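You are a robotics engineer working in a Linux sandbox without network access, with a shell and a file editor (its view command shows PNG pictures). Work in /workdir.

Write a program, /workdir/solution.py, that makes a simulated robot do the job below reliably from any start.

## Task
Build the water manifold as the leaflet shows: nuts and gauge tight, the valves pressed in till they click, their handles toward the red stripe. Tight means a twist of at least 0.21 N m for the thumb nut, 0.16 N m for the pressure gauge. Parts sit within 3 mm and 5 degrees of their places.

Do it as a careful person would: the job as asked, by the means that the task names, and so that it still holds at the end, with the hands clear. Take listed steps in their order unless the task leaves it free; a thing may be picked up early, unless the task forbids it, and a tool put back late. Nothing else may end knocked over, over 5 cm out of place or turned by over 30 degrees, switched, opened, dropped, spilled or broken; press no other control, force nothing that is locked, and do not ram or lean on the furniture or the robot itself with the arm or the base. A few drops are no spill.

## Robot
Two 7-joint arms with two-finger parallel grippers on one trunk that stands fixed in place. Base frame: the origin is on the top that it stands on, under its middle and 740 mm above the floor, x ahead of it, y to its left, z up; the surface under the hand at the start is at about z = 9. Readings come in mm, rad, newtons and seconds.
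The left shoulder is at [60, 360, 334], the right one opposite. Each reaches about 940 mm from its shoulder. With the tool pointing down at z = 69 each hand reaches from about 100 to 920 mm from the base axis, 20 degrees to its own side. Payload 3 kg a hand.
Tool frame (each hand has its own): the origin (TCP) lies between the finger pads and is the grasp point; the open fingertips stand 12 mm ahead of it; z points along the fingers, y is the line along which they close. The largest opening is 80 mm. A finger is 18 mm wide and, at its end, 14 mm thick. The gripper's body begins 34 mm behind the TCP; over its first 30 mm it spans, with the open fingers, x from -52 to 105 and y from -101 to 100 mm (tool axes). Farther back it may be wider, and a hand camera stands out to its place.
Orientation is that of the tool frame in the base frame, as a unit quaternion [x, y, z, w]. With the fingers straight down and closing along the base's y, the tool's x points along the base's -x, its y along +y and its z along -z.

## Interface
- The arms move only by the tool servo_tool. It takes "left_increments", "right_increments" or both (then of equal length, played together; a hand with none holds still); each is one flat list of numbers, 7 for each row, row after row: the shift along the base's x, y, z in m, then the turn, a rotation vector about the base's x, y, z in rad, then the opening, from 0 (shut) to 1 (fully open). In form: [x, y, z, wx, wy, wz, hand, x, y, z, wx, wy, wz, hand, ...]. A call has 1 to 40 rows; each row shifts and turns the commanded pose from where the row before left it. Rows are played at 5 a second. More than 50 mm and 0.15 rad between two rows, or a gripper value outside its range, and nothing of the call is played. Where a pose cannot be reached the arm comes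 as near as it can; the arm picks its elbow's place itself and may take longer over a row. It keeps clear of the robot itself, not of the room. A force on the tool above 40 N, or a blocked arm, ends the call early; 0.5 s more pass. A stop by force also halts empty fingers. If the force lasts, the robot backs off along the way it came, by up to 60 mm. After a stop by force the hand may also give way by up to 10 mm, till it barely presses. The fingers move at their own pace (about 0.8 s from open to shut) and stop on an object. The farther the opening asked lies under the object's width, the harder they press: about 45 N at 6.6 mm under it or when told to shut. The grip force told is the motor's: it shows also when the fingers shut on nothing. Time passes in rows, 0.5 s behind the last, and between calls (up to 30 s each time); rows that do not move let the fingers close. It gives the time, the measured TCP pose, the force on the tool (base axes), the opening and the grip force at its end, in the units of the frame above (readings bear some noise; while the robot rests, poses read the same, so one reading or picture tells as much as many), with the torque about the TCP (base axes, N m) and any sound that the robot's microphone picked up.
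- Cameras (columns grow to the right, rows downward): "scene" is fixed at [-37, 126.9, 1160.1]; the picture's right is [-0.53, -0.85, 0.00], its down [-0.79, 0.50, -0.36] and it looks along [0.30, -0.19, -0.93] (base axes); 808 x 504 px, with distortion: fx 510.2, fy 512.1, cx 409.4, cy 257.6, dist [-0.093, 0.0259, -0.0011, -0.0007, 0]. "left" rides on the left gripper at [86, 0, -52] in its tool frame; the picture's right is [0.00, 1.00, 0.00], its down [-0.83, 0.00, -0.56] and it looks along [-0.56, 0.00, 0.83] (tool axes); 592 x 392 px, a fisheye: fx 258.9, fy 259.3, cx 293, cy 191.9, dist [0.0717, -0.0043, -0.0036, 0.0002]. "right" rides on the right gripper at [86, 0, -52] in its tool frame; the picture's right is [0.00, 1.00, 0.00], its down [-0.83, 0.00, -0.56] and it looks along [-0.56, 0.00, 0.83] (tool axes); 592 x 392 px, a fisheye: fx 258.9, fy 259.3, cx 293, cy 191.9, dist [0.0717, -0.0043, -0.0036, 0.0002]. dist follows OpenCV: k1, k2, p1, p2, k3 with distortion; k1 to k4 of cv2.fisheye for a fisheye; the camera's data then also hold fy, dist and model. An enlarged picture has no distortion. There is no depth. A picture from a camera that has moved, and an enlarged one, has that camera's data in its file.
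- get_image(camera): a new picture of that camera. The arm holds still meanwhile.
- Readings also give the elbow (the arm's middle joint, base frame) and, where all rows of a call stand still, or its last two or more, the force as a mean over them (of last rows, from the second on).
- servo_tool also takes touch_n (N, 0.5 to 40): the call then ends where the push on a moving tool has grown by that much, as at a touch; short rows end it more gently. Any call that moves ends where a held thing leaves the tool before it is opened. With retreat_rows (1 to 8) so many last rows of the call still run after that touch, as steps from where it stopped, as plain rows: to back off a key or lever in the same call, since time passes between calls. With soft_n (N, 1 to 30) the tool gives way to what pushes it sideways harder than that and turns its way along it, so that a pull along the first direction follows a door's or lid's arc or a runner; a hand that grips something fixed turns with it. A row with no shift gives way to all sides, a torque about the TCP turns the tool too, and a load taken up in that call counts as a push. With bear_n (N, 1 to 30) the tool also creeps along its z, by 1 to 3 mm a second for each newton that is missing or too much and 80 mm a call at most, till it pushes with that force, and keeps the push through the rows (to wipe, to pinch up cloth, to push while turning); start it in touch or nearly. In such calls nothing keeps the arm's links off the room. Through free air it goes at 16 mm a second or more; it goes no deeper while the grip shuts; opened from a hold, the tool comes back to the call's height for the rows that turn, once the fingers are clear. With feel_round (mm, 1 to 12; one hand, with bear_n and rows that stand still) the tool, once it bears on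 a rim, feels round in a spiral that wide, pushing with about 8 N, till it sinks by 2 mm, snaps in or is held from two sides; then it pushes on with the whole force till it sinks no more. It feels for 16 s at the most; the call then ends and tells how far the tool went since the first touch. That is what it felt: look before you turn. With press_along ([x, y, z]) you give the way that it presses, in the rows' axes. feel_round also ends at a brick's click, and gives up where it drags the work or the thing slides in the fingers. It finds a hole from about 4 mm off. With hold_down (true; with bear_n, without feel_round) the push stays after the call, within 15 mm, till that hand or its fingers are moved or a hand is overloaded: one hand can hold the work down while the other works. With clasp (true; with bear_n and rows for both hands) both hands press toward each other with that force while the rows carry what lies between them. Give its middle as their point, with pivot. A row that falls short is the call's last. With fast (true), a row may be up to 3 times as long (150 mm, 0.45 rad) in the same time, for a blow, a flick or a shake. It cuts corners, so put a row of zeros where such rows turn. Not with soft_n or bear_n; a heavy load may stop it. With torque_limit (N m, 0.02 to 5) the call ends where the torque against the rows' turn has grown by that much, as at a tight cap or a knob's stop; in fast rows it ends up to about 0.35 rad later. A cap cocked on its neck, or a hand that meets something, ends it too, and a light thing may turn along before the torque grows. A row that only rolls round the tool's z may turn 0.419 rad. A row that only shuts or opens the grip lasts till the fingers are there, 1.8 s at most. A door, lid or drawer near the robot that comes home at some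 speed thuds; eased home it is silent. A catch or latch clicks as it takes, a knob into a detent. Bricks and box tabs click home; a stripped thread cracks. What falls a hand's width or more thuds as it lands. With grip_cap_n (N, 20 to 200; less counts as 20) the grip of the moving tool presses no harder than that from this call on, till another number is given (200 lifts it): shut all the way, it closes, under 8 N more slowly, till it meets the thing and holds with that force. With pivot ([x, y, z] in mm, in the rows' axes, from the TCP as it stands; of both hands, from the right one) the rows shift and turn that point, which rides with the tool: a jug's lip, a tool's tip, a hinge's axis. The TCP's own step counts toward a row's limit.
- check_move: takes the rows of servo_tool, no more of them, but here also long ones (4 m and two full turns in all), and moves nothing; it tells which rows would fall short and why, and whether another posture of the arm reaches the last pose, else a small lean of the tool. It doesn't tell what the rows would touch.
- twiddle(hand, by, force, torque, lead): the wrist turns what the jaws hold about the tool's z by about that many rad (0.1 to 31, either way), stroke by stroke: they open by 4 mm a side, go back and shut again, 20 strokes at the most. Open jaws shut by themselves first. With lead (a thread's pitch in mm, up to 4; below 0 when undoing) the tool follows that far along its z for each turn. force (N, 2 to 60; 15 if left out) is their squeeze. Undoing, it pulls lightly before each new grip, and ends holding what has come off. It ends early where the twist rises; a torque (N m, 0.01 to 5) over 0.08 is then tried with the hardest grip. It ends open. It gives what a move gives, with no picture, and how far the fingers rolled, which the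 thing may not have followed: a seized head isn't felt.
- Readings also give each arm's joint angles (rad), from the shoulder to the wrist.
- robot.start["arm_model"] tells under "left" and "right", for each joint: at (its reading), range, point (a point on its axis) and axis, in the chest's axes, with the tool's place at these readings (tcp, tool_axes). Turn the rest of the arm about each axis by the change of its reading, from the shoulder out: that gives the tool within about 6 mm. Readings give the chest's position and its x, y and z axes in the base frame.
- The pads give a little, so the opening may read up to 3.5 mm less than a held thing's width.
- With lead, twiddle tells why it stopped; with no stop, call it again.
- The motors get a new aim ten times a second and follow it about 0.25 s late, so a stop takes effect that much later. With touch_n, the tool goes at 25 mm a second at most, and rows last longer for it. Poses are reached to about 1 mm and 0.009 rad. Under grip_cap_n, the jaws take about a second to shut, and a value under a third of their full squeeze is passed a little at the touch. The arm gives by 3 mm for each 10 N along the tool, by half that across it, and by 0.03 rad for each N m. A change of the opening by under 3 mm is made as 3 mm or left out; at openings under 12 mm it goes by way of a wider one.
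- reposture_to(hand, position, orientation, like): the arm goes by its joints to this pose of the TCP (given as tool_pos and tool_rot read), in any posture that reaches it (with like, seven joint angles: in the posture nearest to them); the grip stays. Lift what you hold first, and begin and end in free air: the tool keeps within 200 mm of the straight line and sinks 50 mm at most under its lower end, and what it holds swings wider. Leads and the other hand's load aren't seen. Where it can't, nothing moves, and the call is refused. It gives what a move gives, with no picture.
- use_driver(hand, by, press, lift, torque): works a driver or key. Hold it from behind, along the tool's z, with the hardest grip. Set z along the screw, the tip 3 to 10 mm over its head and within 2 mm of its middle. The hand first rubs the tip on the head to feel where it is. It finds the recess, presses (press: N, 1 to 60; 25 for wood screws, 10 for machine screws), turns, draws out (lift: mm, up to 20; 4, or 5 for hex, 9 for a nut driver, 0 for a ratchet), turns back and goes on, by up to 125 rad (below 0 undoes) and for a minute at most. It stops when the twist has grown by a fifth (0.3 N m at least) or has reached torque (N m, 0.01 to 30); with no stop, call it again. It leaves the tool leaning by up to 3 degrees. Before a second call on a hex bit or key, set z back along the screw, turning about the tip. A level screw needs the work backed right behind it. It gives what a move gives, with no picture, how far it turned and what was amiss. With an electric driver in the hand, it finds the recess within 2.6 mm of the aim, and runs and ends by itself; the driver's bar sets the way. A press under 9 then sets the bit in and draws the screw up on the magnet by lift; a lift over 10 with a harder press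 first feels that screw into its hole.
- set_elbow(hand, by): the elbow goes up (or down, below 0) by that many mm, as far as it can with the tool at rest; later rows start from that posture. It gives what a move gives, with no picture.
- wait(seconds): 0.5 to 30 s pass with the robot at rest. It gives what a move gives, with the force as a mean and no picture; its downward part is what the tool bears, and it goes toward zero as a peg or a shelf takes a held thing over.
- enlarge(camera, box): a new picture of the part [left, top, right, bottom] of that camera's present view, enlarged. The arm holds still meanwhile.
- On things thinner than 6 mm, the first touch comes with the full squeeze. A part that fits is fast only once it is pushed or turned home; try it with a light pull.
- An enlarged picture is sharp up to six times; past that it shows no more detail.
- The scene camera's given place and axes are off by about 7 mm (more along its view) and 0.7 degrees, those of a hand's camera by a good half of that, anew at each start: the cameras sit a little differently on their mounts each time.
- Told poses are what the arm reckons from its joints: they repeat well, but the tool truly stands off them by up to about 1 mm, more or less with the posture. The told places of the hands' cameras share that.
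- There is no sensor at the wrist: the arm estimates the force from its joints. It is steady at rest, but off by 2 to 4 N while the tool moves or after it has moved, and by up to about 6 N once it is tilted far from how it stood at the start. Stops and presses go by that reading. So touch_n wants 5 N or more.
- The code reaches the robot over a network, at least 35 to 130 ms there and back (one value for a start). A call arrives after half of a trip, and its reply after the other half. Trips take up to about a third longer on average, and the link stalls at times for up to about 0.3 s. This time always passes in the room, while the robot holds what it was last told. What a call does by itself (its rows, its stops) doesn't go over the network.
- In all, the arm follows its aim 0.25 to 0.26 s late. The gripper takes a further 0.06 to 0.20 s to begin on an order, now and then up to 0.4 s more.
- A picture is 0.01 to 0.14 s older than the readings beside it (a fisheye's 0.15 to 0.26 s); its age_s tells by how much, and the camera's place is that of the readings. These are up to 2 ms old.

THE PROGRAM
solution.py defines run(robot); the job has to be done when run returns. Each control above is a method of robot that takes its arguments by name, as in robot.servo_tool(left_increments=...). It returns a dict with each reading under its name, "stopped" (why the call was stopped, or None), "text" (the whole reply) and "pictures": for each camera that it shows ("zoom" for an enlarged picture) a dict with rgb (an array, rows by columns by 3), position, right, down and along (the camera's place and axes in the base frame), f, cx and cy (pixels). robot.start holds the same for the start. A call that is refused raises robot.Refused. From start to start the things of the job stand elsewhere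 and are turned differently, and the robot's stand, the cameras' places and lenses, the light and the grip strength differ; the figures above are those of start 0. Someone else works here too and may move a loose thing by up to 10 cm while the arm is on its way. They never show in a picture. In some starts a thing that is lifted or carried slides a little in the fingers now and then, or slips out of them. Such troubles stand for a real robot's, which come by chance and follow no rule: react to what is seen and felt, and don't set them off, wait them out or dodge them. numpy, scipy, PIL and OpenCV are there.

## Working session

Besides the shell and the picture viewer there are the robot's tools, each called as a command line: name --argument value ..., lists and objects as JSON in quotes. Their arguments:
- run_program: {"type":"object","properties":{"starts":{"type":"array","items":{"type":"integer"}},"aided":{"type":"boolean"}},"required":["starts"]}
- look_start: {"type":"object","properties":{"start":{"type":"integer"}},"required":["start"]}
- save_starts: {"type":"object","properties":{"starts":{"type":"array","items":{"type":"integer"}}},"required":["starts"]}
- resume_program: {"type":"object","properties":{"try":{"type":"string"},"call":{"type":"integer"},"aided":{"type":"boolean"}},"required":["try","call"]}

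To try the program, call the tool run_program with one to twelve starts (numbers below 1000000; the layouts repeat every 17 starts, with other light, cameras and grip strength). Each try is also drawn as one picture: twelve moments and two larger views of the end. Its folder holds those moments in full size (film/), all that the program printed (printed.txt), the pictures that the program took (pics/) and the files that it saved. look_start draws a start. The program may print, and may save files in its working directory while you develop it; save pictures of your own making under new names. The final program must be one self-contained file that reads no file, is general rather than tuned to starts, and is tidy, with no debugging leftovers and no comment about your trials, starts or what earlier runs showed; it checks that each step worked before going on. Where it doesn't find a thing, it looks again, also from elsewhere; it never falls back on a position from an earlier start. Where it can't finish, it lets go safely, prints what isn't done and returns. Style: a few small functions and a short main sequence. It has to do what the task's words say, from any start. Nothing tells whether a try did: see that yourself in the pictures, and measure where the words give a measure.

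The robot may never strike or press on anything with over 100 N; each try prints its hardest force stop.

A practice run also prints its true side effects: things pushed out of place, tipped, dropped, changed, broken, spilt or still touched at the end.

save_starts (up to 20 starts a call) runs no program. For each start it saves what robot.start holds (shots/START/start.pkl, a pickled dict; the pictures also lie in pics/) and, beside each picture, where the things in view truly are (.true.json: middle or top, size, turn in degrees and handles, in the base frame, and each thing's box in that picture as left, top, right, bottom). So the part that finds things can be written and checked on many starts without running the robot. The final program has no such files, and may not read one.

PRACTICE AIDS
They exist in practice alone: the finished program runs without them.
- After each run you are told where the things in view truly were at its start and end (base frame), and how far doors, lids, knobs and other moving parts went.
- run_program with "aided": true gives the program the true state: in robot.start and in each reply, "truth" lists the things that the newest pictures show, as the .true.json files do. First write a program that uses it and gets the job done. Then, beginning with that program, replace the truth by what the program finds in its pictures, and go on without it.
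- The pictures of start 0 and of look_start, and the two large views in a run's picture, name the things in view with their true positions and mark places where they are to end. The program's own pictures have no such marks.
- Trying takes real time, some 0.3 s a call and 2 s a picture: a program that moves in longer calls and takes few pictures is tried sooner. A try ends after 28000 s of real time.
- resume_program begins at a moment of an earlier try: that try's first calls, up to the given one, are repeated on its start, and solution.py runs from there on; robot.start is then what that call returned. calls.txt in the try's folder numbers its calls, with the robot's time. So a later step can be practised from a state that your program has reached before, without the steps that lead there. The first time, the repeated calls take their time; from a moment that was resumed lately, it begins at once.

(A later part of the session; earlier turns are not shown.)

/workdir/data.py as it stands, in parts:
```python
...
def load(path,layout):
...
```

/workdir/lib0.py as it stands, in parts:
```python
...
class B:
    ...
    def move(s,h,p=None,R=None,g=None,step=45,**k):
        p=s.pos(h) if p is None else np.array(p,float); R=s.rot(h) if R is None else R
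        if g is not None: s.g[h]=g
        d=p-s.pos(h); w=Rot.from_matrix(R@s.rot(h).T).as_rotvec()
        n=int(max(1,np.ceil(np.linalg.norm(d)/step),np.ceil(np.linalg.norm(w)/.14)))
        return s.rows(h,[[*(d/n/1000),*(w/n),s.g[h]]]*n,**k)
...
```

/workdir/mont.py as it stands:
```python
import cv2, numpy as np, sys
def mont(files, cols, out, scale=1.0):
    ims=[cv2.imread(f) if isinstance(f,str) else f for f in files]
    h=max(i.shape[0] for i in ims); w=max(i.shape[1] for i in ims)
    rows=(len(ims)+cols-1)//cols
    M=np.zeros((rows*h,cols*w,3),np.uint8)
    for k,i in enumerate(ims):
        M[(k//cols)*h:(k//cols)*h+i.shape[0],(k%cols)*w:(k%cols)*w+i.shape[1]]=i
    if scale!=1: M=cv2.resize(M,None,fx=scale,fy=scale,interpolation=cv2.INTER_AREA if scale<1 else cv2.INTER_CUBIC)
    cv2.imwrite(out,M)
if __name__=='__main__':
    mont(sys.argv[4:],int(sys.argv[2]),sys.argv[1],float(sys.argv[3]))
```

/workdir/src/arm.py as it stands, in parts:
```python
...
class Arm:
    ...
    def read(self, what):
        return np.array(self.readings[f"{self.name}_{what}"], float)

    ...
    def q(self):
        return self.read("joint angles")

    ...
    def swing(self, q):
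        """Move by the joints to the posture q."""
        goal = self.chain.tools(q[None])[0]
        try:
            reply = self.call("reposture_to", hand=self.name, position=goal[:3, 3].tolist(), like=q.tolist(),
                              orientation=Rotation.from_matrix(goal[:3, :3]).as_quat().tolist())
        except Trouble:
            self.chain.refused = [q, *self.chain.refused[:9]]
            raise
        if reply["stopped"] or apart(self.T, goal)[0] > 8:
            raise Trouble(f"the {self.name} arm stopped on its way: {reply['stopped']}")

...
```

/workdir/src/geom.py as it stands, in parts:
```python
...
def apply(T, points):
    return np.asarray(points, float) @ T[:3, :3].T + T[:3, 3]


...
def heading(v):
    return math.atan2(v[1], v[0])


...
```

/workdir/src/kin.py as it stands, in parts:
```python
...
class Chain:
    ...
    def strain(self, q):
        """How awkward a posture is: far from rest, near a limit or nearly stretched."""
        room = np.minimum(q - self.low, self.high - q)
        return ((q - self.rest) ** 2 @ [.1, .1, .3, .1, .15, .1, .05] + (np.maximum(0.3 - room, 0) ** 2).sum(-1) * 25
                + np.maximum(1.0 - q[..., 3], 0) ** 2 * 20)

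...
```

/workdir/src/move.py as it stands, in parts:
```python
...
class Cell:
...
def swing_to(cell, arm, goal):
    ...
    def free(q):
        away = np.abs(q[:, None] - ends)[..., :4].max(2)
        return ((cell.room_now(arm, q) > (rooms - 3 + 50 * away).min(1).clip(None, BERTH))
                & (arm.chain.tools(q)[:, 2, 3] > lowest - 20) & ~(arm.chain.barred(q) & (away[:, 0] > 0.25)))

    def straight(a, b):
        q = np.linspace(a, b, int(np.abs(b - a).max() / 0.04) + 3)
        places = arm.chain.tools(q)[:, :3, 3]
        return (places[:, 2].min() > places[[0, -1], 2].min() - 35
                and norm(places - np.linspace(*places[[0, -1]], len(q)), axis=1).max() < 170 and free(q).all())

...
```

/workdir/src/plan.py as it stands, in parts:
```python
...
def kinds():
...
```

```bash
cd /workdir && cp -r src bak/src_e && python3 - <<'EOF'
import re
def sub(f,a,b):
    s=open(f).read(); assert s.count(a)==1,(f,a,s.count(a)); open(f,'w').write(s.replace(a,b))
sub('src/arm.py','''        """Move by the joints to the posture q."""''','''        """Move by the joints to the posture q; with a load, in halves where the whole way is refused."""''')
sub('src/arm.py','''        except Trouble:
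            self.chain.refused''','''        except Trouble:
            if self.load and np.abs(q - self.q).max() > 0.3:
                self.swing((self.q + q) / 2)
                return self.swing(q)
            self.chain.refused''')
sub('src/kin.py','''far from rest, near a limit or nearly stretched.''','''far from rest, near a limit, or with the elbow or the wrist nearly straight.''')
sub('src/kin.py','''+ np.maximum(1.0 - q[..., 3], 0) ** 2 * 20)''','''+ np.maximum(1.0 - q[..., 3], 0) ** 2 * 20 + np.maximum(0.3 - q[..., 5], 0) * 4)''')
sub('src/move.py','''axis=1).max() < 170 and free(q).all())''','''axis=1).max() < (50 if arm.load else 170)
                and free(q).all())''')
EOF
cat lg.sh; grep -n "sits\|END\|TROUBLE\|SAVED" runs/024_start3/log.txt | cut -c1-170 | tail -42
```

```text
#!/bin/bash
# lg.sh start [all]
d=$(ls -d /workdir/runs/${R:-*}_start$1 | tail -1); echo $d
if [ "$2" = all ]; then cat $d/log.txt; else grep -v " repost  .*gap [0-9.]* $\| get_im \| enlarg \|servo_ .*gap [0-9.]* $" $d/log.txt; fi | sed 's/the force on the tool changed by.*/TOUCH/; s/  */ /g' | cut -c1-${W:-220}
310:  # TROUBLE reposture_to was refused: it found no way there; nothing moved
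319:  # TROUBLE reposture_to was refused: it found no way there; nothing moved
344:  # sits strap [ 0.12 -0.4  -0.79] [ 0.16 -0.17 -0.11] q 0.93 ERR [ 0.5 -0.  -0.9] tilt 0/0
345:SAVED s3 call 276
391:  # sits strap [ 0.53 -1.25 -0.06] [0.15 0.15 0.25] q 0.91 ERR [ 0.9  0.1 -0.4] tilt 0/0
392:SAVED s4 call 319
410:  # TROUBLE the nut has been moved
454:  # TROUBLE reposture_to was refused: it found no way there; nothing moved
462:  # TROUBLE reposture_to was refused: it found no way there; nothing moved
465:  # TROUBLE reposture_to was refused: it found no way there; nothing moved
500:  # sits nut [-0.03 -0.18 -1.21] [ 0.16 -0.07  0.42] q 0.72 ERR [ 0.4  0.2 -0.6] tilt 0/0
501:SAVED s5 call 396
556:  # sits nut [ 0.16 -0.31 -0.98] [ 0.07 -0.    0.4 ] q 0.78 ERR [ 0.5  0.1 -0.5] tilt 0/0
557:SAVED s6 call 440
606:  # sits gauge [-0.98  0.95  0.11] [ 0.62  0.08 -1.13] q 0.66 ERR [ 0.4  0.4 -0.8] tilt 1/0
607:SAVED s7 call 484
671:  # sits blue valve [-0.46  2.37  2.01] [-0.28  0.01 -6.48] q 0.87 ERR [0.2 2.  1.1] tilt 0/1
672:SAVED s8 call 543
740:  # sits blue valve [-0.95 -0.05  0.42] [-0.66 -0.58 -0.72] q 0.68 ERR [ 0.3  0.2 -0.7] tilt 1/1
741:SAVED s9 call 602
788:  # sits blue valve [-0.5   0.42  0.69] [-0.2   0.12  1.24] q 0.77 ERR [0.2 0.2 0.5] tilt 0/0
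789:SAVED s10 call 642
854:  # sits red valve [-0.88  0.02  1.01] [-0.02  0.13  2.3 ] q 0.71 ERR [ 0.5 -0.1 -0.1] tilt 0/1
855:SAVED s11 call 700
887:  # TROUBLE the red valve has slipped out
917:  # TROUBLE the red valve has slipped out
994:  # sits red valve [ 0.29 -0.74  1.01] [-0.14 -0.09 -3.03] q 0.52 ERR [ 0.5 -0.3  0. ] tilt 1/0
995:SAVED s12 call 829
1057:  # sits red valve [ 0.17 -0.08  0.59] [-0.26 -0.25  0.06] q 0.79 ERR [ 0.2  0.1 -0.3] tilt 1/1
1061:  # END hot water manifold [-46.4  13.6  48.9] -90.0 0
1062:  # END cold water manifold [44.6 12.6 48.9] -90.0 0
1063:  # END clamp strap [ -0.4 134.6  54.8] -90.0 0
1064:  # END clamp strap [  -0.3 -136.4   55. ] -90.0 0
1065:  # END hot outlet valve [-52.4  92.6  90.8] -89.0 1
1066:  # END hot outlet valve [-51.4  36.6  90.9] -92.0 0
1067:  # END hot outlet valve [-51.4 -19.4  90.9] -90.0 1
1068:  # END cold outlet valve [39.6 92.6 90.8] -98.0 0
1069:  # END cold outlet valve [39.6 35.6 90.9] -90.0 0
1070:  # END cold outlet valve [ 39.6 -20.4  89.9] -89.0 0
1071:  # END thumb nut [  -0.3 -135.4   73. ] -120.0 0
1072:  # END thumb nut [ -0.4 134.6  72.8] -60.0 0
1073:  # END pressure gauge [ 44.6 -83.4  85. ] -149.0 0
```

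```bash
cd /workdir && grep -n "sits.*valve\|END.*valve\|TROUBLE\|SAVED" runs/024_start5/log.txt | cut -c1-170 | tail -22
```

```text
447:SAVED s7 call 396
504:  # sits blue valve [0.37 0.41 0.21] [-0.11  0.07  0.6 ] q 0.78 ERR [-0.   0.5  1. ] tilt 0/0
505:SAVED s8 call 448
521:  # TROUBLE the blue valve lay in a tight spot
539:  # TROUBLE the blue valve has slipped out
603:  # sits blue valve [1.35 0.58 0.84] [ 0.4  -0.21  0.6 ] q 0.75 ERR [-0.1  0.4  0.6] tilt 0/1
604:SAVED s9 call 540
705:  # sits blue valve [ 0.02  1.27 -0.  ] [-0.3  -0.3  -2.37] q 0.70 ERR [-0.4  0.8 -0.2] tilt 0/1
706:SAVED s10 call 619
747:  # TROUBLE reposture_to was refused: it found no way there; nothing moved
750:  # TROUBLE reposture_to was refused: it found no way there; nothing moved
830:  # sits red valve [0.36 0.85 1.37] [ 0.11 -0.35  1.48] q 0.68 ERR [0.5 0.1 0. ] tilt 1/1
831:SAVED s11 call 731
896:  # sits red valve [-1.1   0.39  0.18] [ 0.16 -0.14 -3.89] q 0.71 ERR [-0.8  0.1 -1. ] tilt 1/0
897:SAVED s12 call 788
964:  # sits red valve [0.17 0.71 0.98] [-0.18 -0.17  0.39] q 0.76 ERR [ 0.5  0.2 -0.1] tilt 1/1
972:  # END hot outlet valve [-50.5  92.1  91. ] -90.0 1
973:  # END hot outlet valve [-50.5  36.1  91. ] -95.0 0
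974:  # END hot outlet valve [-50.5 -19.9  91. ] -90.0 1
975:  # END cold outlet valve [39.5 92.1 90. ] -90.0 0
976:  # END cold outlet valve [ 39.5 -19.9  91. ] -93.0 0
977:  # END cold outlet valve [39.5 35.1 91. ] -90.0 0
```

```bash
cd /workdir && sed -n '607,671p' runs/024_start3/log.txt | grep -v " get_im \| enlarg " | sed 's/the force on the tool changed by.*/TOUCH/; s/  */ /g' | cut -c1-200; echo; sed -n '831,896p' runs/024_start5/log.txt | grep "#" | sed 's/  */ /g' | cut -c1-200
```

```text
SAVED s7 call 484
485 1322s/1827 R repost [ 236.7 -236. 455.6] F [-0.2 0.7 1.2] gap 48.0 
486 1324s/1829 R repost [ 329.6 -360.3 497.4] F [-0.2 1.6 -0.1] gap 48.0 
487 1327s/1831 L repost [632.6 248.5 380.9] F [-2.4 -0.8 -1.3] gap 75.8 
488 1330s/1834 L repost [ 423.4 -288. 142.7] F [ 0.1 -1.6 -1.2] gap 75.8 
489 1332s/1835 L repost [ 256. -408.5 160.1] F [-1. -0.9 1.4] gap 75.8 
492 1334s/1838 R repost [ 329.5 -360.2 497.3] F [-0.2 1.4 0.6] gap 48.0 
493 1340s/1842 L repost [ 275.5 -364.1 142.1] F [-1.2 -0.7 -0.7] gap 75.8 
 # search blue valve [ 219.74 -420.73 12.26] [-0. 1. -0.] score 1.52 ERR [0.7 0.3 0.3] tilt 90/91
 # pick blue valve left 47 [ 6. 6.93 34. ] [ 0. -0.87 -0.5 ] [-0.43 -0.25 -0.87]
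496 1349s/1856 L servo_ d=[0. 0. 0.] [ 275.5 -364.1 142. ] F [-1.2 -0.6 -0.7] gap 46.9 
497 1350s/1858 R repost [ 313.1 -268.1 497.3] F [ 0.6 1.4 -1.1] gap 48.0 
498 1355s/1861 L repost [ 246.3 -404.9 71.3] F [-0.2 -0.8 -0.6] gap 46.9 
 # last look [-0.01 0.72 0.15] [-0. -0. -0.34] q 0.86 ERR [0.9 0.8 0.4] tilt 90/91
501 1358s/1865 L servo_ {'touch_n': 8} d=[-17.26 -9.95 -34.45] [ 228.2 -414.6 36.2] F [-0.1 -2.4 -0.5] gap 46.9 
502 1360s/1866 L servo_ {'touch_n': 8} d=[ -8.04 -5.13 -16.87] [ 220. -420.2 19.7] F [-2. -2.3 -0.2] gap 46.9 
503 1361s/1868 L servo_ d=[0. 0. 0.] [ 220.5 -420.1 20. ] F [-1.4 -0.3 0.9] gap 35.5 
504 1362s/1870 L servo_ {'touch_n': 15} d=[ 0. 0. 15.] [ 220.5 -420.5 35.1] F [ 0. -1.5 -1.9] gap 35.5 
505 1365s/1873 L servo_ {'touch_n': 20} d=[18.28 10.52 45.53] [ 239.1 -410. 80.7] F [-1.2 -1.2 -1.6] gap 35.5 
 # hold blue valve [-0.05 0.57 -0.63] [0.01 0.01 0. ] q 0.75 ERR [0.4 0.2 0.4] tilt 90/91
 # meet 22 [ 0. -2.07 69.73] [ 0. 0.26 -0.97] [[ 0.12 -0.55 -0.83]
 [350.33 129.46 139.51]]
508 1370s/1883 R servo_ d=[0. 0. 0.] [ 313. -268.5 497.3] F [ 0.6 1.7 -1. ] gap 33.9 
509 1375s/1892 L repost [462.6 -71.6 167.1] F [-3.1 -0.9 -0.7] gap 35.5 
510 1377s/1896 L repost [351. 129.7 139.5] F [-0.5 -0.9 0.1] gap 35.5 
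511 1379s/1899 R repost [233.2 -77.2 197.5] F [0.1 1.8 0.1] gap 33.9 
512 1382s/1903 R repost [371.2 69.4 213.4] F [-0.1 1.4 0.4] gap 33.9 
 # hold blue valve [ 0.08 -0.49 -0.12] [ 0.05 0.01 -0.19] q 0.74 ERR [1.2 0.3 0. ] tilt 27/27
 # taker sees [-0.23 0.1 0.1 ] [ 0.03 0.25 -0.04] q 0.79 ERR [1.1 0.3 0.1] tilt 27/27
517 1387s/1911 R servo_ {'touch_n': 8} d=[-10.35 24.31 -30.28] [360.8 93.6 182.7] F [-1.2 0.3 2.1] gap 33.9 
518 1389s/1915 R servo_ {'touch_n': 8} d=[ -5.69 11.92 -14.58] [355.3 105. 168.4] F [-1.2 0.7 0.6] gap 33.9 
519 1391s/1917 R servo_ d=[0. 0. 0.] [355.4 104.8 168.4] F [-1.4 0.8 0.8] gap 20.8 
520 1392s/1919 L servo_ d=[0. 0. 0.] [350.5 129.3 139.2] F [ 0.4 -0.9 -0.1] gap 47.5 
521 1394s/1921 L servo_ d=[-6.87 33.04 49.61] [343.6 162.1 189.5] F [-2.4 -3.1 0.7] gap 47.5 
 # hold blue valve [ 0.1 -0.34 0.03] [ 0.01 -0.05 -0.01] q 0.66 ERR [ 1.1 -0.7 0.7] tilt 27/27
524 1397s/1926 L repost [338.3 280.8 245.3] F [-0.6 -3.1 -0.9] gap 47.5 
525 1399s/1929 L repost [453. 430.4 398.3] F [-2.3 -1.1 0.2] gap 47.5 
526 1402s/1933 R repost [266.7 222.9 250.4] F [ 0.1 -0.4 -1.8] gap 20.8 
527 1404s/1936 R repost [336.6 153. 175.8] F [ 0.7 1.8 -0.9] gap 20.8 
 # hold blue valve [ 0.3 0.22 -0.07] [0.01 0. 0.07] q 0.72 ERR [ 0.4 -0.1 1.1] tilt 0/1
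 # aim [-0.67 0.87 0.01] q 0.68
530 1408s/1942 R servo_ {'touch_n': 8} d=[ -0.53 1.7 -24.02] [335.9 155.2 151.9] F [0.7 1.3 0.8] gap 20.8 
 # hold blue valve [ 0.26 -0.07 0.12] [ 0. -0.06 0.07] q 0.65 ERR [0.7 0.2 0.2] tilt 0/1
 # aim [-0.51 1.15 -0. ] q 0.71
533 1410s/1948 R servo_ {'touch_n': 8} d=[ 0.32 -0.32 -7.15] [336.6 155.1 144.9] F [0.4 1.5 0.1] gap 20.8 
534 1412s/1953 R servo_ {'touch_n': 6} d=[ -0.28 -0.32 -13.85] [336.9 155.5 134.2] F [1.3 2.5 5.1] gap 20.8 
 # left [0.58 0.72 7.15]
535 1417s/1964 R servo_ {'touch_n': 30} d=[ -0.58 -0.72 -22.15] [336.6 156.9 126.4] F [1.5 4.4 1.4] gap 20.8 heard: snap | stopped in row 20 (right hand): TOUCH
 # left [ 0.28 2.12 -0.65]
536 1418s/1967 R servo_ d=[0. 0. 0.] [336.9 154.6 126.4] F [0.7 1.3 0.3] gap 27.8 
537 1420s/1969 R servo_ d=[ 0.25 15.56 57.95] [336.7 170.5 184.8] F [ 1.1 0.9 -0.5] gap 27.8 
540 1425s/1973 R repost [ 405.7 -161.4 397.8] F [ 0.3 2. -1.3] gap 27.8 
541 1427s/1975 L repost [322. 112.1 207.7] F [-0.9 0.9 -1.1] gap 47.5 
 # sits blue valve [-0.46 2.37 2.01] [-0.28 0.01 -6.48] q 0.87 ERR [0.2 2. 1.1] tilt 0/1

 # search red valve [ 487.41 -312.31 9.93] [ 0.07 1. -0.02] score 1.62 ERR [ 0.4 -0.3 -2.1] tilt 91/91
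 # search red valve [ 550.99 -393.51 12.18] [-0. 1. -0.] score 1.58 ERR [-0. -0.5 0.2] tilt 90/91
 # pick red valve right 47 [ 6. 8. 30.] [ 0. -1. 0.] [-0.06 0.04 -1. ]
 # last look [0.11 2.03 1.21] [-0. -0. -0.08] q 0.70 ERR [ 0.6 1.7 -0.9] tilt 91/91
 # hold red valve [ 0.05 -0.04 -0.29] [ 0.01 -0.08 -0.05] q 0.52 ERR [ 0.5 1.5 -0.7] tilt 91/91
 # slid? [ 2.34 -0.08 -2.94] [ 0.03 1.34 -0.11] q 0.66 score 0.49 ERR [-1.1 -0.1 1.1] tilt 92/91
 # meet 22 [ 0. 0. 66.] [ 0. 0. -1.] [[ -0.03 0.87 -0.5 ]
 # hold red valve [ 0.35 -0.48 -0.38] [ 0.01 -0.52 0.2 ] q 0.61 ERR [-0. 0.5 1.2] tilt 29/29
 # taker sees [-0.12 -0.06 -0. ] [-0.15 -0.12 -0.04] q 0.82 ERR [0.2 0.5 1.2] tilt 29/29
 # hold red valve [ 0.38 -0.13 0.19] [0. 0.08 0.01] q 0.77 ERR [0.8 0.8 0.4] tilt 29/30
 # hold red valve [-0.34 -0.03 -0.1 ] [-0. -0.05 0.02] q 0.71 ERR [0.7 0.1 1.1] tilt 1/2
 # aim [0.12 0.89 0.06] q 0.43
 # hold red valve [ 0.32 -0.28 0.2 ] [ 0. 0.05 -0. ] q 0.74 ERR [0.8 0.9 1.1] tilt 1/2
 # aim [0.47 0.84 0.12] q 0.37
 # left [ 0.08 0.25 10.87]
 # left after feeling [-3.42 0.55 5.57]
 # left [-1.02 -0.15 1.67]
 # sits red valve [-1.1 0.39 0.18] [ 0.16 -0.14 -3.89] q 0.71 ERR [-0.8 0.1 -1. ] tilt 1/0
```

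```bash
cd /workdir && cat src/see.py src/view.py
```

```text
# ---------------------------------------------------------------- recognising things

COLOURS = ["red", "blue", "brass", "pale", "dark", "brown", "bore", "print"]
SHOWS_AS = {"grey": "pale", "steel": "pale", "chrome": "pale"}
SIGHTS = np.array([(math.cos(2.4 * k) * math.sqrt(1 - z * z), math.sin(2.4 * k) * math.sqrt(1 - z * z), z)
                   for k, z in enumerate(np.linspace(1, -1, 160))])


def covered(view, things):
    """For each colour the pixels where the things show it, or show something that is no part of the job."""
    height, width = view.rgb.shape[:2]
    pixels = np.stack(np.meshgrid(np.arange(1, width + 2, 3), np.arange(1, height + 2, 3)), -1)
    met = first_hit(things, view.T[:3, 3], view.rays(pixels).reshape(-1, 3))[1]
    masks = np.zeros((len(met), len(COLOURS)), np.uint8)
    for solid in set(met) - {None}:
        colour = SHOWS_AS.get(solid.colour, solid.colour)
        masks[met == solid] = [colour in (None, "print", c) or (c == "print" and colour != "wood") for c in COLOURS]
    masks = ndimage.maximum_filter(masks.reshape(*pixels.shape[:2], -1), (3, 3, 1))
    return masks.repeat(3, 0).repeat(3, 1)[:height, :width] > 0


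def colour_maps(view):
    """For each colour how much each pixel speaks for it (1) or against it (-1)."""
    red, green, blue = np.moveaxis(np.log(view.soft), 2, 0)
    tones = np.dstack([(red + green + blue) / 3, red - green, green - blue])
    lit = tones[tones[..., 0] > np.median(tones[..., 0]) - 0.3]
    wood = np.median(lit[lit[:, 2] > np.percentile(lit[:, 2], 97) - 0.13], 0)
    light, redness, yellowness = np.moveaxis(tones - wood, 2, 0)
    is_red, is_blue = (redness - 0.3) / 0.15, (-redness - yellowness - 0.55) / 0.15
    plain = np.minimum((-yellowness - 0.085) / 0.04, np.minimum(-is_red, -is_blue))
    maps = dict(red=is_red, blue=is_blue, brass=(yellowness - 0.2) / 0.1, bore=(-light - 0.6) / 0.2,
                pale=np.minimum(plain, (light + 0.5) / 0.1), dark=np.minimum(plain + 0.5, (-light - 0.25) / 0.1),
                brown=np.minimum((redness - light / 3 - 0.1) / 0.05, -plain), print=np.max([plain, is_red, is_blue], 0))
    in_circle = view.rays(np.stack(np.meshgrid(*map(np.arange, light.shape[::-1])), -1)) @ view.T[:3, 2] > 0.45
    return np.dstack([maps[c] for c in COLOURS]).clip(-1, 1) * in_circle[..., None]


class Looks:
    """How a shape looks from all sides: points on it with their colours, and a rim of points beside it."""

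    def __init__(self, shape, step):
        corners = np.vstack([solid.points for solid in shape])
        self.shape, self.centre = shape, (corners.min(0) + corners.max(0)) / 2
        self.radius = norm(corners - self.centre, axis=1).max()
        main = max(shape, key=lambda solid: solid.hull.volume)
        self.colour, self.heart = SHOWS_AS.get(main.colour, main.colour), main.centre
        self.corners, self.step = corners[ConvexHull(corners).vertices], step

    @functools.cache
    def seen_from(self, k):
        across = unit(np.cross(SIGHTS[k], (0.31, 0.73, 0.61)))
        steps = np.arange(-self.radius - self.step, self.radius + 2 * self.step, self.step)
        grid = self.centre + steps[:, None, None] * across + steps[:, None] * np.cross(SIGHTS[k], across)
        start = grid.reshape(-1, 3) + 2 * self.radius * SIGHTS[k]
        depth, met = first_hit([(self.shape, np.eye(4))], start, np.tile(-SIGHTS[k], (len(start), 1)))
        on = np.isfinite(depth)
        depth = ndimage.minimum_filter(depth.reshape(grid.shape[:2]), 3).ravel().clip(np.where(on, depth, 0))
        rim = np.isfinite(depth) & ~on
        points = np.vstack([start[i] - depth[i, None] * SIGHTS[k] for i in (on, rim)])
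        colours = [solid.colour for solid in met[on]] + [self.colour] * rim.sum()
        weights = [0.2 if solid.colour in ("steel", "chrome") else 1 for solid in met[on]] + [-0.7] * rim.sum()
        return points, np.array([COLOURS.index(SHOWS_AS.get(c, c)) for c in colours]), np.array(weights)

    def match(self, views, poses):
        """For each pose the evidence for it and how much could have been seen, both in whole sights."""
        evidence, seen = np.zeros((2, len(poses)))
        usual = np.abs(self.seen_from(0)[2]).sum()
        for view in views:
            eyes = np.einsum("ni,nij->nj", view.T[:3, 3] - poses[:, :3, 3], poses[:, :3, :3]) - self.centre
            sights, middles = (eyes @ SIGHTS.T).argmax(1), poses[:, :3, :3] @ self.centre + poses[:, :3, 3]
            worth = np.clip((330 + self.radius ** 2 / 200 - norm((middles - view.T[:3, 3])[:, :2], axis=1)) / 120, 0, 1)
            for k in np.unique(sights[worth > 0]):
                (points, colours, weights), i = self.seen_from(int(k)), (sights == k) & (worth > 0)
                pixels = view.project(points @ poses[i, :3, :3].swapaxes(1, 2) + poses[i, None, :3, 3])
                column, row = np.moveaxis(np.rint(pixels).astype(int), 2, 0)
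                inside = view.inside(pixels, 0)
                values = view.maps[row * inside, column * inside, colours] * inside
                evidence[i] += values @ weights * worth[i] / usual
                seen[i] += (values != 0) @ np.abs(weights) * worth[i] / usual
        return evidence, seen

    def share(self, views, T):
        """The evidence for a pose as a share of what could be seen."""
        evidence, seen = self.match(views, T[None])
        return evidence[0] / max(seen[0], 0.5)

    def distinct(self, views, poses, count):
        """The best matching poses that differ from one another."""
        poses, kept = poses[np.argsort(-self.match(views, poses)[0])], []
        marks = np.array([[*solid.centre, 1] for solid in self.shape] + [[*self.corners[0], 1]] * (len(self.shape) == 1)) @ poses.swapaxes(1, 2)
        while len(poses) and len(kept) < count:
            kept.append(poses[0])
            differs = norm(marks - marks[0], axis=2).max(1) > 8
            poses, marks = poses[differs], marks[differs]
        return np.array(kept)

    def moved(self, poses, steps):
        """The poses after shifts (mm) and turns (in 1/50 rad) about the shape's middle."""
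        result = np.array(poses)
        result[..., :3, :3] = Rotation.from_rotvec(steps[..., 3:] / 50).as_matrix() @ poses[..., :3, :3]
        result[..., :3, 3] += (poses - result)[..., :3, :3] @ self.centre + steps[..., :3]
        return result

    def climb(self, views, poses, slack):
        """Improve the match of each pose by small random steps along a few of its own axes."""
        rng, count = np.random.default_rng(0), len(poses)
        spread = np.repeat([8 + self.radius / 6, min(20, 800 / self.radius)], 3)
        for reach in np.geomspace(1, 0.1, 12):
            steps = rng.normal(size=(count, 24, 6)) * spread * reach * (rng.random((count, 24, 6)) < 0.35)
            steps = (steps.reshape(count, 48, 3) @ poses[:, :3, :3].swapaxes(1, 2)).reshape(-1, 6) @ slack.T
            steps[::24] = 0
            trials = self.moved(np.repeat(poses, 24, 0), steps)
            poses = trials[24 * np.arange(count) + self.match(views, trials)[0].reshape(count, 24).argmax(1)]
        return poses

    def fit(self, views, T, others, slack, reaches=(4, 2, 1.2)):
        """The pose near T whose outline fits the edges in the pictures, and the share of the outline that does."""
        def misfits(x):
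            return np.concatenate([misfit(view, found, self.moved(T, slack @ x)) for view, found in zip(views, edges)])

        x = np.zeros(6)
        for reach in reaches:
            edges = [find_edges(view, self.shape, self.moved(T, slack @ x), others + view.robot, reach, min(self.step / 3, 3))
                     for view in views]
            weights = np.concatenate([found[3] for found in edges])
            if len(weights) < 12:
                return T, 0.0
            x = robust_fit(misfits, x, weights, reach)
        return self.moved(T, slack @ x), float(np.mean(weights * (np.abs(misfits(x)) < reaches[-1] / 2)))


def robust_fit(misfits, x, weights, reach):
    """The small x that makes the weighted misfits least, heeding little those that are far off."""
    for _ in range(3):
        heed = np.sqrt(weights / (1 + (misfits(x) * 3 / reach) ** 2))
        x = least_squares(lambda x: np.concatenate([misfits(x) * heed, 0.1 * x]), x, method="lm", max_nfev=8 * len(x)).x
    return x


def slack_along(T, shares):
    """How freely (0 to 1) a pose may shift along and turn about the axes of T."""
    return np.kron(np.eye(2), T[:3, :3]) * shares


FREE, LEVEL = np.eye(6), np.diag([1, 1, .004, .002, .002, 1])


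# ---------------------------------------------------------------- pictures

TONES = {"red": (162, 52, 47), "blue": (57, 92, 137), "brass": (182, 142, 57), "pale": (207, 200, 192),
         "dark": (67, 65, 64), "brown": (132, 102, 72), "bore": (32, 32, 34), "print": (200, 195, 188),
         "grey": (142, 142, 138), "wood": (202, 177, 132), "steel": (150, 130, 100)}


class View:
    """One picture with the pose of its camera."""

    def __init__(self, picture, mount=np.eye(4)):
        axes = np.array([picture["right"], picture["down"], picture["along"]]).T
        self.told = pose(picture["position"], Rotation.from_matrix(axes).as_matrix())
        self.T = self.told @ mount
        self.rgb = picture["rgb"]
        self.soft = cv2.GaussianBlur(self.rgb.astype(np.float32), (0, 0), 0.8) + 12
        self.f = np.array([picture["f"], picture.get("fy", picture["f"])])
        self.centre = np.array([picture["cx"], picture["cy"]])
        self.dist = picture["dist"] if picture.get("model") == "fisheye" else None

    def bend(self, angle):
        """Image radius, in focal lengths, of a ray this far off the axis."""
        if self.dist is None:
            return np.tan(np.minimum(angle, 1.5))
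        return angle * np.polyval([*self.dist[::-1], 1], np.minimum(angle, 1.5) ** 2)

    def project(self, points, camera=None):
        p = apply(inv(self.T if camera is None else camera), points)
        r = np.hypot(p[..., 0], p[..., 1]) + 1e-9
        return self.centre + self.f * p[..., :2] * (self.bend(np.arctan2(r, p[..., 2])) / r)[..., None]

    def rays(self, pixels):
        q = (np.asarray(pixels, float) - self.centre) / self.f
        angles = np.linspace(0, 1.5, 1500)
        angle = np.interp(norm(q, axis=-1), self.bend(angles), angles)[..., None]
        return np.concatenate([unit(q) * np.sin(angle), np.cos(angle)], -1) @ self.T[:3, :3].T

    def on_level(self, pixels, z):
        rays = self.rays(pixels)
        return self.T[:3, 3] + rays * ((z - self.T[2, 3]) / rays[..., 2:])

    def inside(self, pixels, margin=2):
        return ((pixels > margin) & (pixels < np.array(self.rgb.shape[1::-1]) - margin - 1)).all(-1)

    def sample(self, image, pixels):
        return cv2.remap(image, pixels.astype(np.float32), None, cv2.INTER_LINEAR, borderMode=cv2.BORDER_REPLICATE)


def first_hit(things, eye, rays):
    """The depth and the solid that each ray meets first; eye is one point, or one for each ray."""
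    depth, met = np.full(len(rays), np.inf), np.full(len(rays), None)
    for solids, T in things:
        origins, ways = np.broadcast_arrays(apply(inv(T), eye), rays @ T[:3, :3])
        for solid in solids:
            towards = solid.centre - origins
            i = np.flatnonzero((towards ** 2).sum(1) - (towards * ways).sum(1) ** 2 < solid.radius ** 2)
            if len(i):
                entry = solid.entry(origins[i], ways[i])
                nearer = entry < depth[i]
                depth[i[nearer]], met[i[nearer]] = entry[nearer], solid
    return depth, met


def visible_outline(view, shape, T, others, step):
    """Outline points that nothing hides, their outward directions, and how the colour changes there (nan: unknown)."""
    eye, things = view.T[:3, 3], [(shape, T), *others]
    rims = [(solid, *solid.outline(apply(inv(T), eye), step)) for solid in shape if solid.colour != "steel"]
    points, out = (np.vstack([rim[k] for rim in rims]) for k in (1, 2))
    owner, depth = np.concatenate([[rim[0]] * len(rim[1]) for rim in rims]), norm(apply(T, points) - eye, axis=1)
    (near, on), (next_to, beside) = (first_hit(things, eye, unit(apply(T, points + side * out) - eye)) for side in (-0.2, 1))
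    own, shown, other = (np.array([solid and solid.colour or "" for solid in solids]) for solids in (owner, on, beside))
    keep = (view.inside(view.project(apply(T, points)), 4) & ((on == owner) | (near > depth - 1) & (shown == own))
            & (next_to > depth + np.where(other == "", 25, -8)) & (own != other))
    change = np.subtract(*(np.log([TONES.get(c, (np.nan,) * 3) for c in colours[keep]]).reshape(-1, 3) for colours in (own, other)))
    return points[keep], out[keep], unit(change - 0.7 * change.mean(1, keepdims=True))


def find_edges(view, shape, T, others, reach, step):
    """For each outline point the nearby place in the picture where its colour ends."""
    points, out, change = visible_outline(view, shape, T, others, step)
    if not len(points):
        return points, np.zeros((0, 2)), np.zeros((0, 2)), np.zeros(0)
    pixels = view.project(apply(T, points))
    per_mm = view.project(apply(T, points + out)) - pixels
    scale = norm(per_mm, axis=1)
    n = int(np.clip(reach * np.median(scale), 3, 40)) + 3
    offsets = np.arange(-n, n + 1)
    lines = view.sample(view.soft, pixels[:, None] + offsets[None, :, None] * unit(per_mm)[:, None])
    slopes = np.gradient(np.log(lines), axis=1)
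    fall = np.where(np.isnan(change[:, :1]), norm(slopes - 0.7 * slopes.mean(2, keepdims=True), axis=2),
                    -np.einsum("ijk,ik->ij", slopes, change))
    best = (fall * (1 - 0.5 * (offsets / n) ** 2))[:, 3:-3].argmax(1) + 3
    rows, about = np.arange(len(best))[:, None], best[:, None] + np.arange(-3, 4)
    steps = np.abs(np.diff(lines[rows, about], axis=1)).sum(2) ** 2 + 1e-6
    place = offsets[best] + steps @ np.arange(-2.5, 3) / steps.sum(1)
    a, b, c = fall[rows, about[:, 2:5]].T
    weight = np.clip((b - 0.006) / 0.02, 0, 1) * (b >= np.maximum(a, c))
    return points, pixels + place[:, None] * unit(per_mm), per_mm / scale[:, None] ** 2, weight


def misfit(view, edges, T, camera=None):
    """How far (mm) each outline point lies from the edge that was found for it."""
    points, pixels, normal, _ = edges
    return ((view.project(apply(T, points), camera) - pixels) * normal).sum(1)
```

```bash
cd /workdir && export OMP_NUM_THREADS=1 OPENBLAS_NUM_THREADS=1 && cat > yaws.py <<'EOF'
from dev import *
import sys
NAMES={'red valve':'hot outlet valve','blue valve':'cold outlet valve'}
rows=[]
for run in sys.argv[1:]:
  for d in sorted(glob.glob(f'/workdir/runs/{run}')):
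    last=None
    for f in sorted(glob.glob(d+'/v*.pkl')):
        v=pickle.load(open(f,'rb'))
        if v['load'] and 'valve' in v['load'] and v['truth']:
            T=v['tool']@inv(v['hold']); c=apply(T,kinds()[v['load']].centre)
            ts=[t for t in v['truth'] if t['name']==NAMES[v['load']]]
            if not ts: continue
            t=min(ts,key=lambda t:norm(c-t['centre']))
            if T[2,2]>.99 and abs(c[2]-115)<6 and norm(c-t['centre'])<8: last=(f[-8:-4],np.degrees(heading(T[:3,0])),t['yaw'],c,v['hold'],v['gap'])
        elif last and v['truth']:
            ts=[t for t in v['truth'] if 'valve' in t['name'] and norm((last[3]-t['centre'])[:2])<10]
            if ts: print(d.split('/')[-1],last[0],'mine %.1f'%((last[1]+90+180)%360-180),'truth before',last[2],'after',ts[0]['yaw'],'z',ts[0]['centre'][2],'gap',last[5],'hold',last[4][:3,3].round(0),'y',last[4][:3,1].round(2),'z',last[4][:3,2].round(2))
            last=None
EOF
python3 yaws.py '024_*' '022_*' | cut -c1-190
```

```text
024_start0 v090 mine -89.7 truth before -90.0 after -90.0 z 91.0 gap 35.6 hold [ 6. -0. 44.] y [-1.  0.  0.] z [-0.    0.26 -0.97]
024_start0 v101 mine -89.9 truth before -90.0 after -86.0 z 91.0 gap 20.9 hold [-1. -1. 65.] y [ 0.71 -0.71 -0.  ] z [-0. -0. -1.]
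024_start0 v115 mine -90.2 truth before -91.0 after -91.0 z 91.0 gap 23.5 hold [-0.  1. 44.] y [0. 1. 0.] z [ 0.  0. -1.]
024_start0 v129 mine -89.9 truth before -90.0 after -90.0 z 91.0 gap 23.0 hold [ 2.  0. 48.] y [0. 1. 0.] z [-0.01  0.   -1.  ]
024_start0 v140 mine -90.0 truth before -90.0 after -90.0 z 91.0 gap 23.2 hold [-1. -0. 47.] y [-0. -1.  0.] z [-0. -0. -1.]
024_start0 v155 mine -90.1 truth before -90.0 after -90.0 z 91.0 gap 23.2 hold [-0.  0. 44.] y [0. 1. 0.] z [ 0.01  0.   -1.  ]
024_start0 v166 mine -90.3 truth before -90.0 after -86.0 z 91.0 gap 20.7 hold [ 0. -2. 70.] y [ 0.97  0.26 -0.  ] z [-0.06  0.24 -0.97]
024_start0 v180 mine -90.2 truth before -90.0 after -90.0 z 91.0 gap 23.2 hold [-0.  0. 45.] y [0. 1. 0.] z [ 0.  0. -1.]
024_start10 v103 mine -90.0 truth before -91.0 after -88.0 z 91.0 gap 20.8 hold [ 2. -0. 64.] y [-0.  1. -0.] z [ 0.02 -0.   -1.  ]
024_start14 v096 mine -90.0 truth before -90.0 after -90.0 z 90.0 gap 23.3 hold [ 0. -1. 44.] y [-0.  1.  0.] z [ 0.  0. -1.]
024_start14 v107 mine -89.9 truth before -90.0 after -90.0 z 90.0 gap 23.3 hold [-0. -1. 44.] y [-0. -1.  0.] z [-0. -0. -1.]
024_start14 v118 mine -89.8 truth before -90.0 after -90.0 z 90.0 gap 23.3 hold [-1. -0. 44.] y [-0. -1.  0.] z [-0. -0. -1.]
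024_start14 v129 mine -89.9 truth before -90.0 after -90.0 z 91.0 gap 23.3 hold [ 0. -0. 47.] y [-0.  1. -0.] z [ 0.01 -0.   -1.  ]
024_start14 v140 mine -89.7 truth before -90.0 after -90.0 z 91.0 gap 35.6 hold [ 6.  1. 43.] y [-1.  0.  0.] z [-0.  0. -1.]
024_start14 v151 mine -89.8 truth before -90.0 after -90.0 z 91.0 gap 23.3 hold [ 0.  0. 47.] y [0. 1. 0.] z [ 0.  0. -1.]
024_start15 v090 mine -90.2 truth before -90.0 after -90.0 z 90.0 gap 23.2 hold [-0. -0. 48.] y [ 0. -1.  0.] z [-0. -0. -1.]
024_start15 v101 mine -90.0 truth before -91.0 after -90.0 z 91.0 gap 23.2 hold [ 0.  0. 48.] y [ 0.  1. -0.] z [ 0. -0. -1.]
024_start15 v112 mine -89.9 truth before -90.0 after -90.0 z 90.0 gap 23.2 hold [ 0. -0. 43.] y [-0. -1.  0.] z [-0. -0. -1.]
024_start15 v143 mine -90.5 truth before -90.0 after -90.0 z 91.0 gap 23.2 hold [-0.  0. 45.] y [-0. -1. -0.] z [-0.  0. -1.]
024_start15 v154 mine -89.9 truth before -90.0 after -90.0 z 91.0 gap 23.2 hold [ 1. -0. 44.] y [-0.  1.  0.] z [ 0.  0. -1.]
024_start15 v162 mine -89.9 truth before -90.0 after -90.0 z 91.0 gap 23.2 hold [-1. -0. 44.] y [ 0. -1.  0.] z [-0. -0. -1.]
024_start3 v096 mine -90.1 truth before -97.0 after -98.0 z 91.0 gap 20.8 hold [-0. -2. 70.] y [-1. -0.  0.] z [-0.    0.26 -0.97]
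024_start3 v107 mine -89.9 truth before -91.0 after -90.0 z 91.0 gap 21.0 hold [ 0.  0. 67.] y [ 0.71 -0.71 -0.  ] z [-0. -0. -1.]
024_start3 v115 mine -89.8 truth before -89.0 after -89.0 z 90.0 gap 23.4 hold [-0.  0. 44.] y [ 0. -1.  0.] z [-0. -0. -1.]
024_start3 v126 mine -90.4 truth before -91.0 after -89.0 z 91.0 gap 23.4 hold [-1.  0. 45.] y [-0. -1. -0.] z [-0.26  0.   -0.97]
024_start3 v149 mine -90.3 truth before -91.0 after -92.0 z 91.0 gap 20.8 hold [-0.  2. 70.] y [0.87 0.5  0.  ] z [ 0.13 -0.22 -0.97]
024_start3 v160 mine -89.9 truth before -90.0 after -90.0 z 91.0 gap 23.4 hold [ 1. -0. 48.] y [-0.  1. -0.] z [ 0.01 -0.   -1.  ]
024_start4 v090 mine -90.0 truth before -90.0 after -90.0 z 91.0 gap 23.1 hold [-1.  0. 48.] y [-0. -1.  0.] z [-0. -0. -1.]
024_start4 v101 mine -89.8 truth before -90.0 after -90.0 z 90.0 gap 23.3 hold [ 0.  1. 44.] y [0. 1. 0.] z [ 0.  0. -1.]
024_start4 v112 mine -90.1 truth before -90.0 after -89.0 z 90.0 gap 23.3 hold [ 0. -0. 43.] y [-0.  1. -0.] z [ 0.01 -0.   -1.  ]
024_start4 v123 mine -89.9 truth before -90.0 after -90.0 z 91.0 gap 36.1 hold [ 5.  1. 43.] y [-1.  0.  0.] z [-0.    0.26 -0.97]
024_start4 v134 mine -90.0 truth before -90.0 after -91.0 z 91.0 gap 23.3 hold [-0.  0. 44.] y [-0. -1.  0.] z [-0. -0. -1.]
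024_start4 v145 mine -90.4 truth before -91.0 after -90.0 z 91.0 gap 23.3 hold [ 0.  0. 44.] y [-0. -1.  0.] z [-0. -0. -1.]
024_start5 v090 mine -89.9 truth before -90.0 after -90.0 z 90.0 gap 23.4 hold [-0. -0. 44.] y [-0. -1.  0.] z [ 0. -0. -1.]
024_start5 v108 mine -89.9 truth before -90.0 after -90.0 z 91.0 gap 23.2 hold [-0.  1. 47.] y [0. 1. 0.] z [ 0.  0. -1.]
024_start5 v121 mine -90.1 truth before -94.0 after -93.0 z 91.0 gap 20.7 hold [ 1. -2. 70.] y [0.97 0.26 0.  ] z [-0.07  0.26 -0.96]
024_start5 v143 mine -89.9 truth before -90.0 after -90.0 z 91.0 gap 23.2 hold [-1.  0. 48.] y [ 0.  1. -0.] z [-0. -0. -1.]
024_start5 v154 mine -89.8 truth before -94.0 after -95.0 z 91.0 gap 20.5 hold [-0. -0. 66.] y [-0.71  0.71  0.  ] z [ 0.  0. -1.]
024_start5 v165 mine -90.2 truth before -90.0 after -90.0 z 91.0 gap 23.4 hold [ 1.  0. 45.] y [0. 1. 0.] z [-0.  0. -1.]
022_start0 v091 mine -90.6 truth before -91.0 after -90.0 z 91.0 gap 23.2 hold [ 0.  1. 44.] y [0. 1. 0.] z [-0.  0. -1.]
022_start0 v102 mine -90.7 truth before -92.0 after -92.0 z 91.0 gap 20.7 hold [ 1. -0. 66.] y [0.71 0.71 0.  ] z [ 0. -0. -1.]
022_start0 v113 mine -90.0 truth before -90.0 after -90.0 z 90.0 gap 23.0 hold [-1. -0. 50.] y [-0. -1.  0.] z [ 0.03 -0.   -1.  ]
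022_start0 v124 mine -89.9 truth before -90.0 after -90.0 z 91.0 gap 23.0 hold [-0. -0. 48.] y [-0. -1.  0.] z [-0. -0. -1.]
022_start0 v146 mine -90.2 truth before -90.0 after -90.0 z 91.0 gap 23.0 hold [-1. -0. 52.] y [-0. -1. -0.] z [ 0.08  0.   -1.  ]
022_start0 v167 mine -90.2 truth before -90.0 after -90.0 z 91.0 gap 23.2 hold [-1.  0. 47.] y [ 0. -1.  0.] z [ 0.26 -0.   -0.97]
022_start13 v092 mine -90.0 truth before -90.0 after -87.0 z 91.0 gap 21.2 hold [-1. -0. 66.] y [-0.71  0.71 -0.  ] z [ 0.19  0.18 -0.97]
022_start13 v100 mine -89.9 truth before -90.0 after -91.0 z 91.0 gap 23.6 hold [ 0.  1. 45.] y [0. 1. 0.] z [ 0.26  0.   -0.97]
022_start13 v120 mine -89.7 truth before -90.0 after -91.0 z 90.0 gap 23.6 hold [-0. -0. 44.] y [-0. -1. -0.] z [-0.  0. -1.]
022_start13 v131 mine -90.3 truth before -91.0 after -91.0 z 91.0 gap 20.9 hold [ 0. -1. 69.] y [ 0.97 -0.26  0.  ] z [ 0.07  0.25 -0.97]
022_start13 v142 mine -90.0 truth before -90.0 after -90.0 z 91.0 gap 35.6 hold [ 6. -1. 48.] y [ 1. -0. -0.] z [-0.  0. -1.]
022_start13 v158 mine -90.3 truth before -90.0 after -90.0 z 91.0 gap 23.6 hold [ 1.  0. 44.] y [ 0.  1. -0.] z [ 0. -0. -1.]
022_start14 v137 mine -90.2 truth before -91.0 after -90.0 z 91.0 gap 23.4 hold [-3. -0. 41.] y [ 0. -1.  0.] z [ 0.01 -0.   -1.  ]
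022_start14 v148 mine -89.8 truth before -90.0 after -90.0 z 91.0 gap 23.2 hold [ 0. -0. 48.] y [-0. -1. -0.] z [-0.  0. -1.]
022_start14 v159 mine -89.8 truth before -90.0 after -90.0 z 90.0 gap 23.1 hold [-1. -1. 48.] y [-0. -1.  0.] z [-0. -0. -1.]
022_start14 v170 mine -90.2 truth before -90.0 after -90.0 z 91.0 gap 35.6 hold [ 6.  1. 44.] y [-1. -0.  0.] z [-0.  0. -1.]
022_start14 v181 mine -89.8 truth before -90.0 after -90.0 z 91.0 gap 35.6 hold [ 6.  0. 43.] y [-1. -0.  0.] z [-0.  0. -1.]
022_start14 v192 mine -90.1 truth before -90.0 after -90.0 z 91.0 gap 23.1 hold [ 0. -0. 48.] y [-0. -1.  0.] z [-0. -0. -1.]
022_start2 v095 mine -90.0 truth before -91.0 after -91.0 z 91.0 gap 23.1 hold [-1.  0. 48.] y [-0. -1.  0.] z [-0. -0. -1.]
022_start2 v106 mine -90.2 truth before -90.0 after -90.0 z 90.0 gap 23.4 hold [-1.  0. 44.] y [-0. -1.  0.] z [-0. -0. -1.]
022_start2 v117 mine -90.1 truth before -90.0 after -90.0 z 91.0 gap 23.1 hold [ 0. -0. 49.] y [-0.  1. -0.] z [-0. -0. -1.]
022_start2 v128 mine -89.9 truth before -90.0 after -90.0 z 91.0 gap 20.8 hold [-0.  0. 69.] y [-0.97 -0.26 -0.  ] z [-0.  0. -1.]
022_start2 v139 mine -89.9 truth before -90.0 after -90.0 z 91.0 gap 23.1 hold [-1. -0. 49.] y [-0. -1.  0.] z [-0. -0. -1.]
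022_start2 v150 mine -89.9 truth before -90.0 after -90.0 z 91.0 gap 23.4 hold [ 0.  0. 45.] y [-0.  1.  0.] z [ 0.26  0.   -0.97]
022_start6 v084 mine -90.1 truth before -90.0 after -90.0 z 91.0 gap 23.4 hold [ 1. -0. 44.] y [-0.  1.  0.] z [ 0.  0. -1.]
022_start6 v095 mine -90.1 truth before -90.0 after -90.0 z 90.0 gap 23.1 hold [ 0. -0. 48.] y [-0.  1.  0.] z [ 0.  0. -1.]
022_start6 v106 mine -90.1 truth before -90.0 after -90.0 z 91.0 gap 35.8 hold [ 6.  1. 44.] y [-1.  0.  0.] z [-0.  0. -1.]
022_start6 v117 mine -90.0 truth before -90.0 after -90.0 z 91.0 gap 21.1 hold [ 1. -1. 66.] y [0.71 0.71 0.  ] z [-0.18  0.18 -0.97]
022_start6 v128 mine -89.9 truth before -90.0 after -90.0 z 91.0 gap 23.4 hold [-1.  0. 49.] y [-0. -1.  0.] z [ 0.25 -0.   -0.97]
022_start6 v142 mine -90.0 truth before -90.0 after -90.0 z 91.0 gap 23.4 hold [ 0. -0. 47.] y [-0.  1. -0.] z [ 0.01 -0.   -1.  ]
022_start7 v081 mine -89.8 truth before -90.0 after -90.0 z 90.0 gap 23.5 hold [-1. -0. 44.] y [-0. -1.  0.] z [-0. -0. -1.]
022_start7 v092 mine -89.9 truth before -89.0 after -90.0 z 90.0 gap 23.5 hold [ 1. -0. 44.] y [ 0. -1.  0.] z [-0. -0. -1.]
022_start7 v103 mine -90.3 truth before -90.0 after -90.0 z 91.0 gap 23.3 hold [ 0. -0. 48.] y [-0.  1. -0.] z [ 0. -0. -1.]
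022_start7 v114 mine -89.9 truth before -90.0 after -90.0 z 91.0 gap 23.5 hold [-1. -0. 44.] y [-0. -1. -0.] z [-0.  0. -1.]
022_start7 v125 mine -90.3 truth before -90.0 after -90.0 z 91.0 gap 23.5 hold [ 1.  0. 48.] y [-0.  1. -0.] z [ 0. -0. -1.]
022_start7 v139 mine -90.3 truth before -90.0 after -90.0 z 91.0 gap 23.5 hold [-0. -0. 44.] y [ 0. -1.  0.] z [-0. -0. -1.]
022_start8 v092 mine -90.3 truth before -91.0 after -90.0 z 90.0 gap 23.0 hold [-1. -0. 48.] y [-0. -1.  0.] z [-0. -0. -1.]
022_start8 v103 mine -90.0 truth before -90.0 after -90.0 z 91.0 gap 23.4 hold [-1.  0. 48.] y [ 0. -1.  0.] z [-0. -0. -1.]
022_start8 v114 mine -90.5 truth before -91.0 after -90.0 z 91.0 gap 23.4 hold [ 1. -0. 44.] y [-0.  1.  0.] z [ 0.  0. -1.]
022_start8 v128 mine -89.8 truth before -90.0 after -90.0 z 91.0 gap 23.4 hold [ 1.  0. 45.] y [0. 1. 0.] z [ 0.  0. -1.]
022_start8 v139 mine -90.2 truth before -90.0 after -90.0 z 91.0 gap 23.4 hold [ 0.  0. 43.] y [ 0.  1. -0.] z [ 0. -0. -1.]
022_start8 v150 mine -89.8 truth before -90.0 after -90.0 z 91.0 gap 20.9 hold [-0. -1. 67.] y [-0.71  0.71 -0.  ] z [ 0.18  0.18 -0.97]
```

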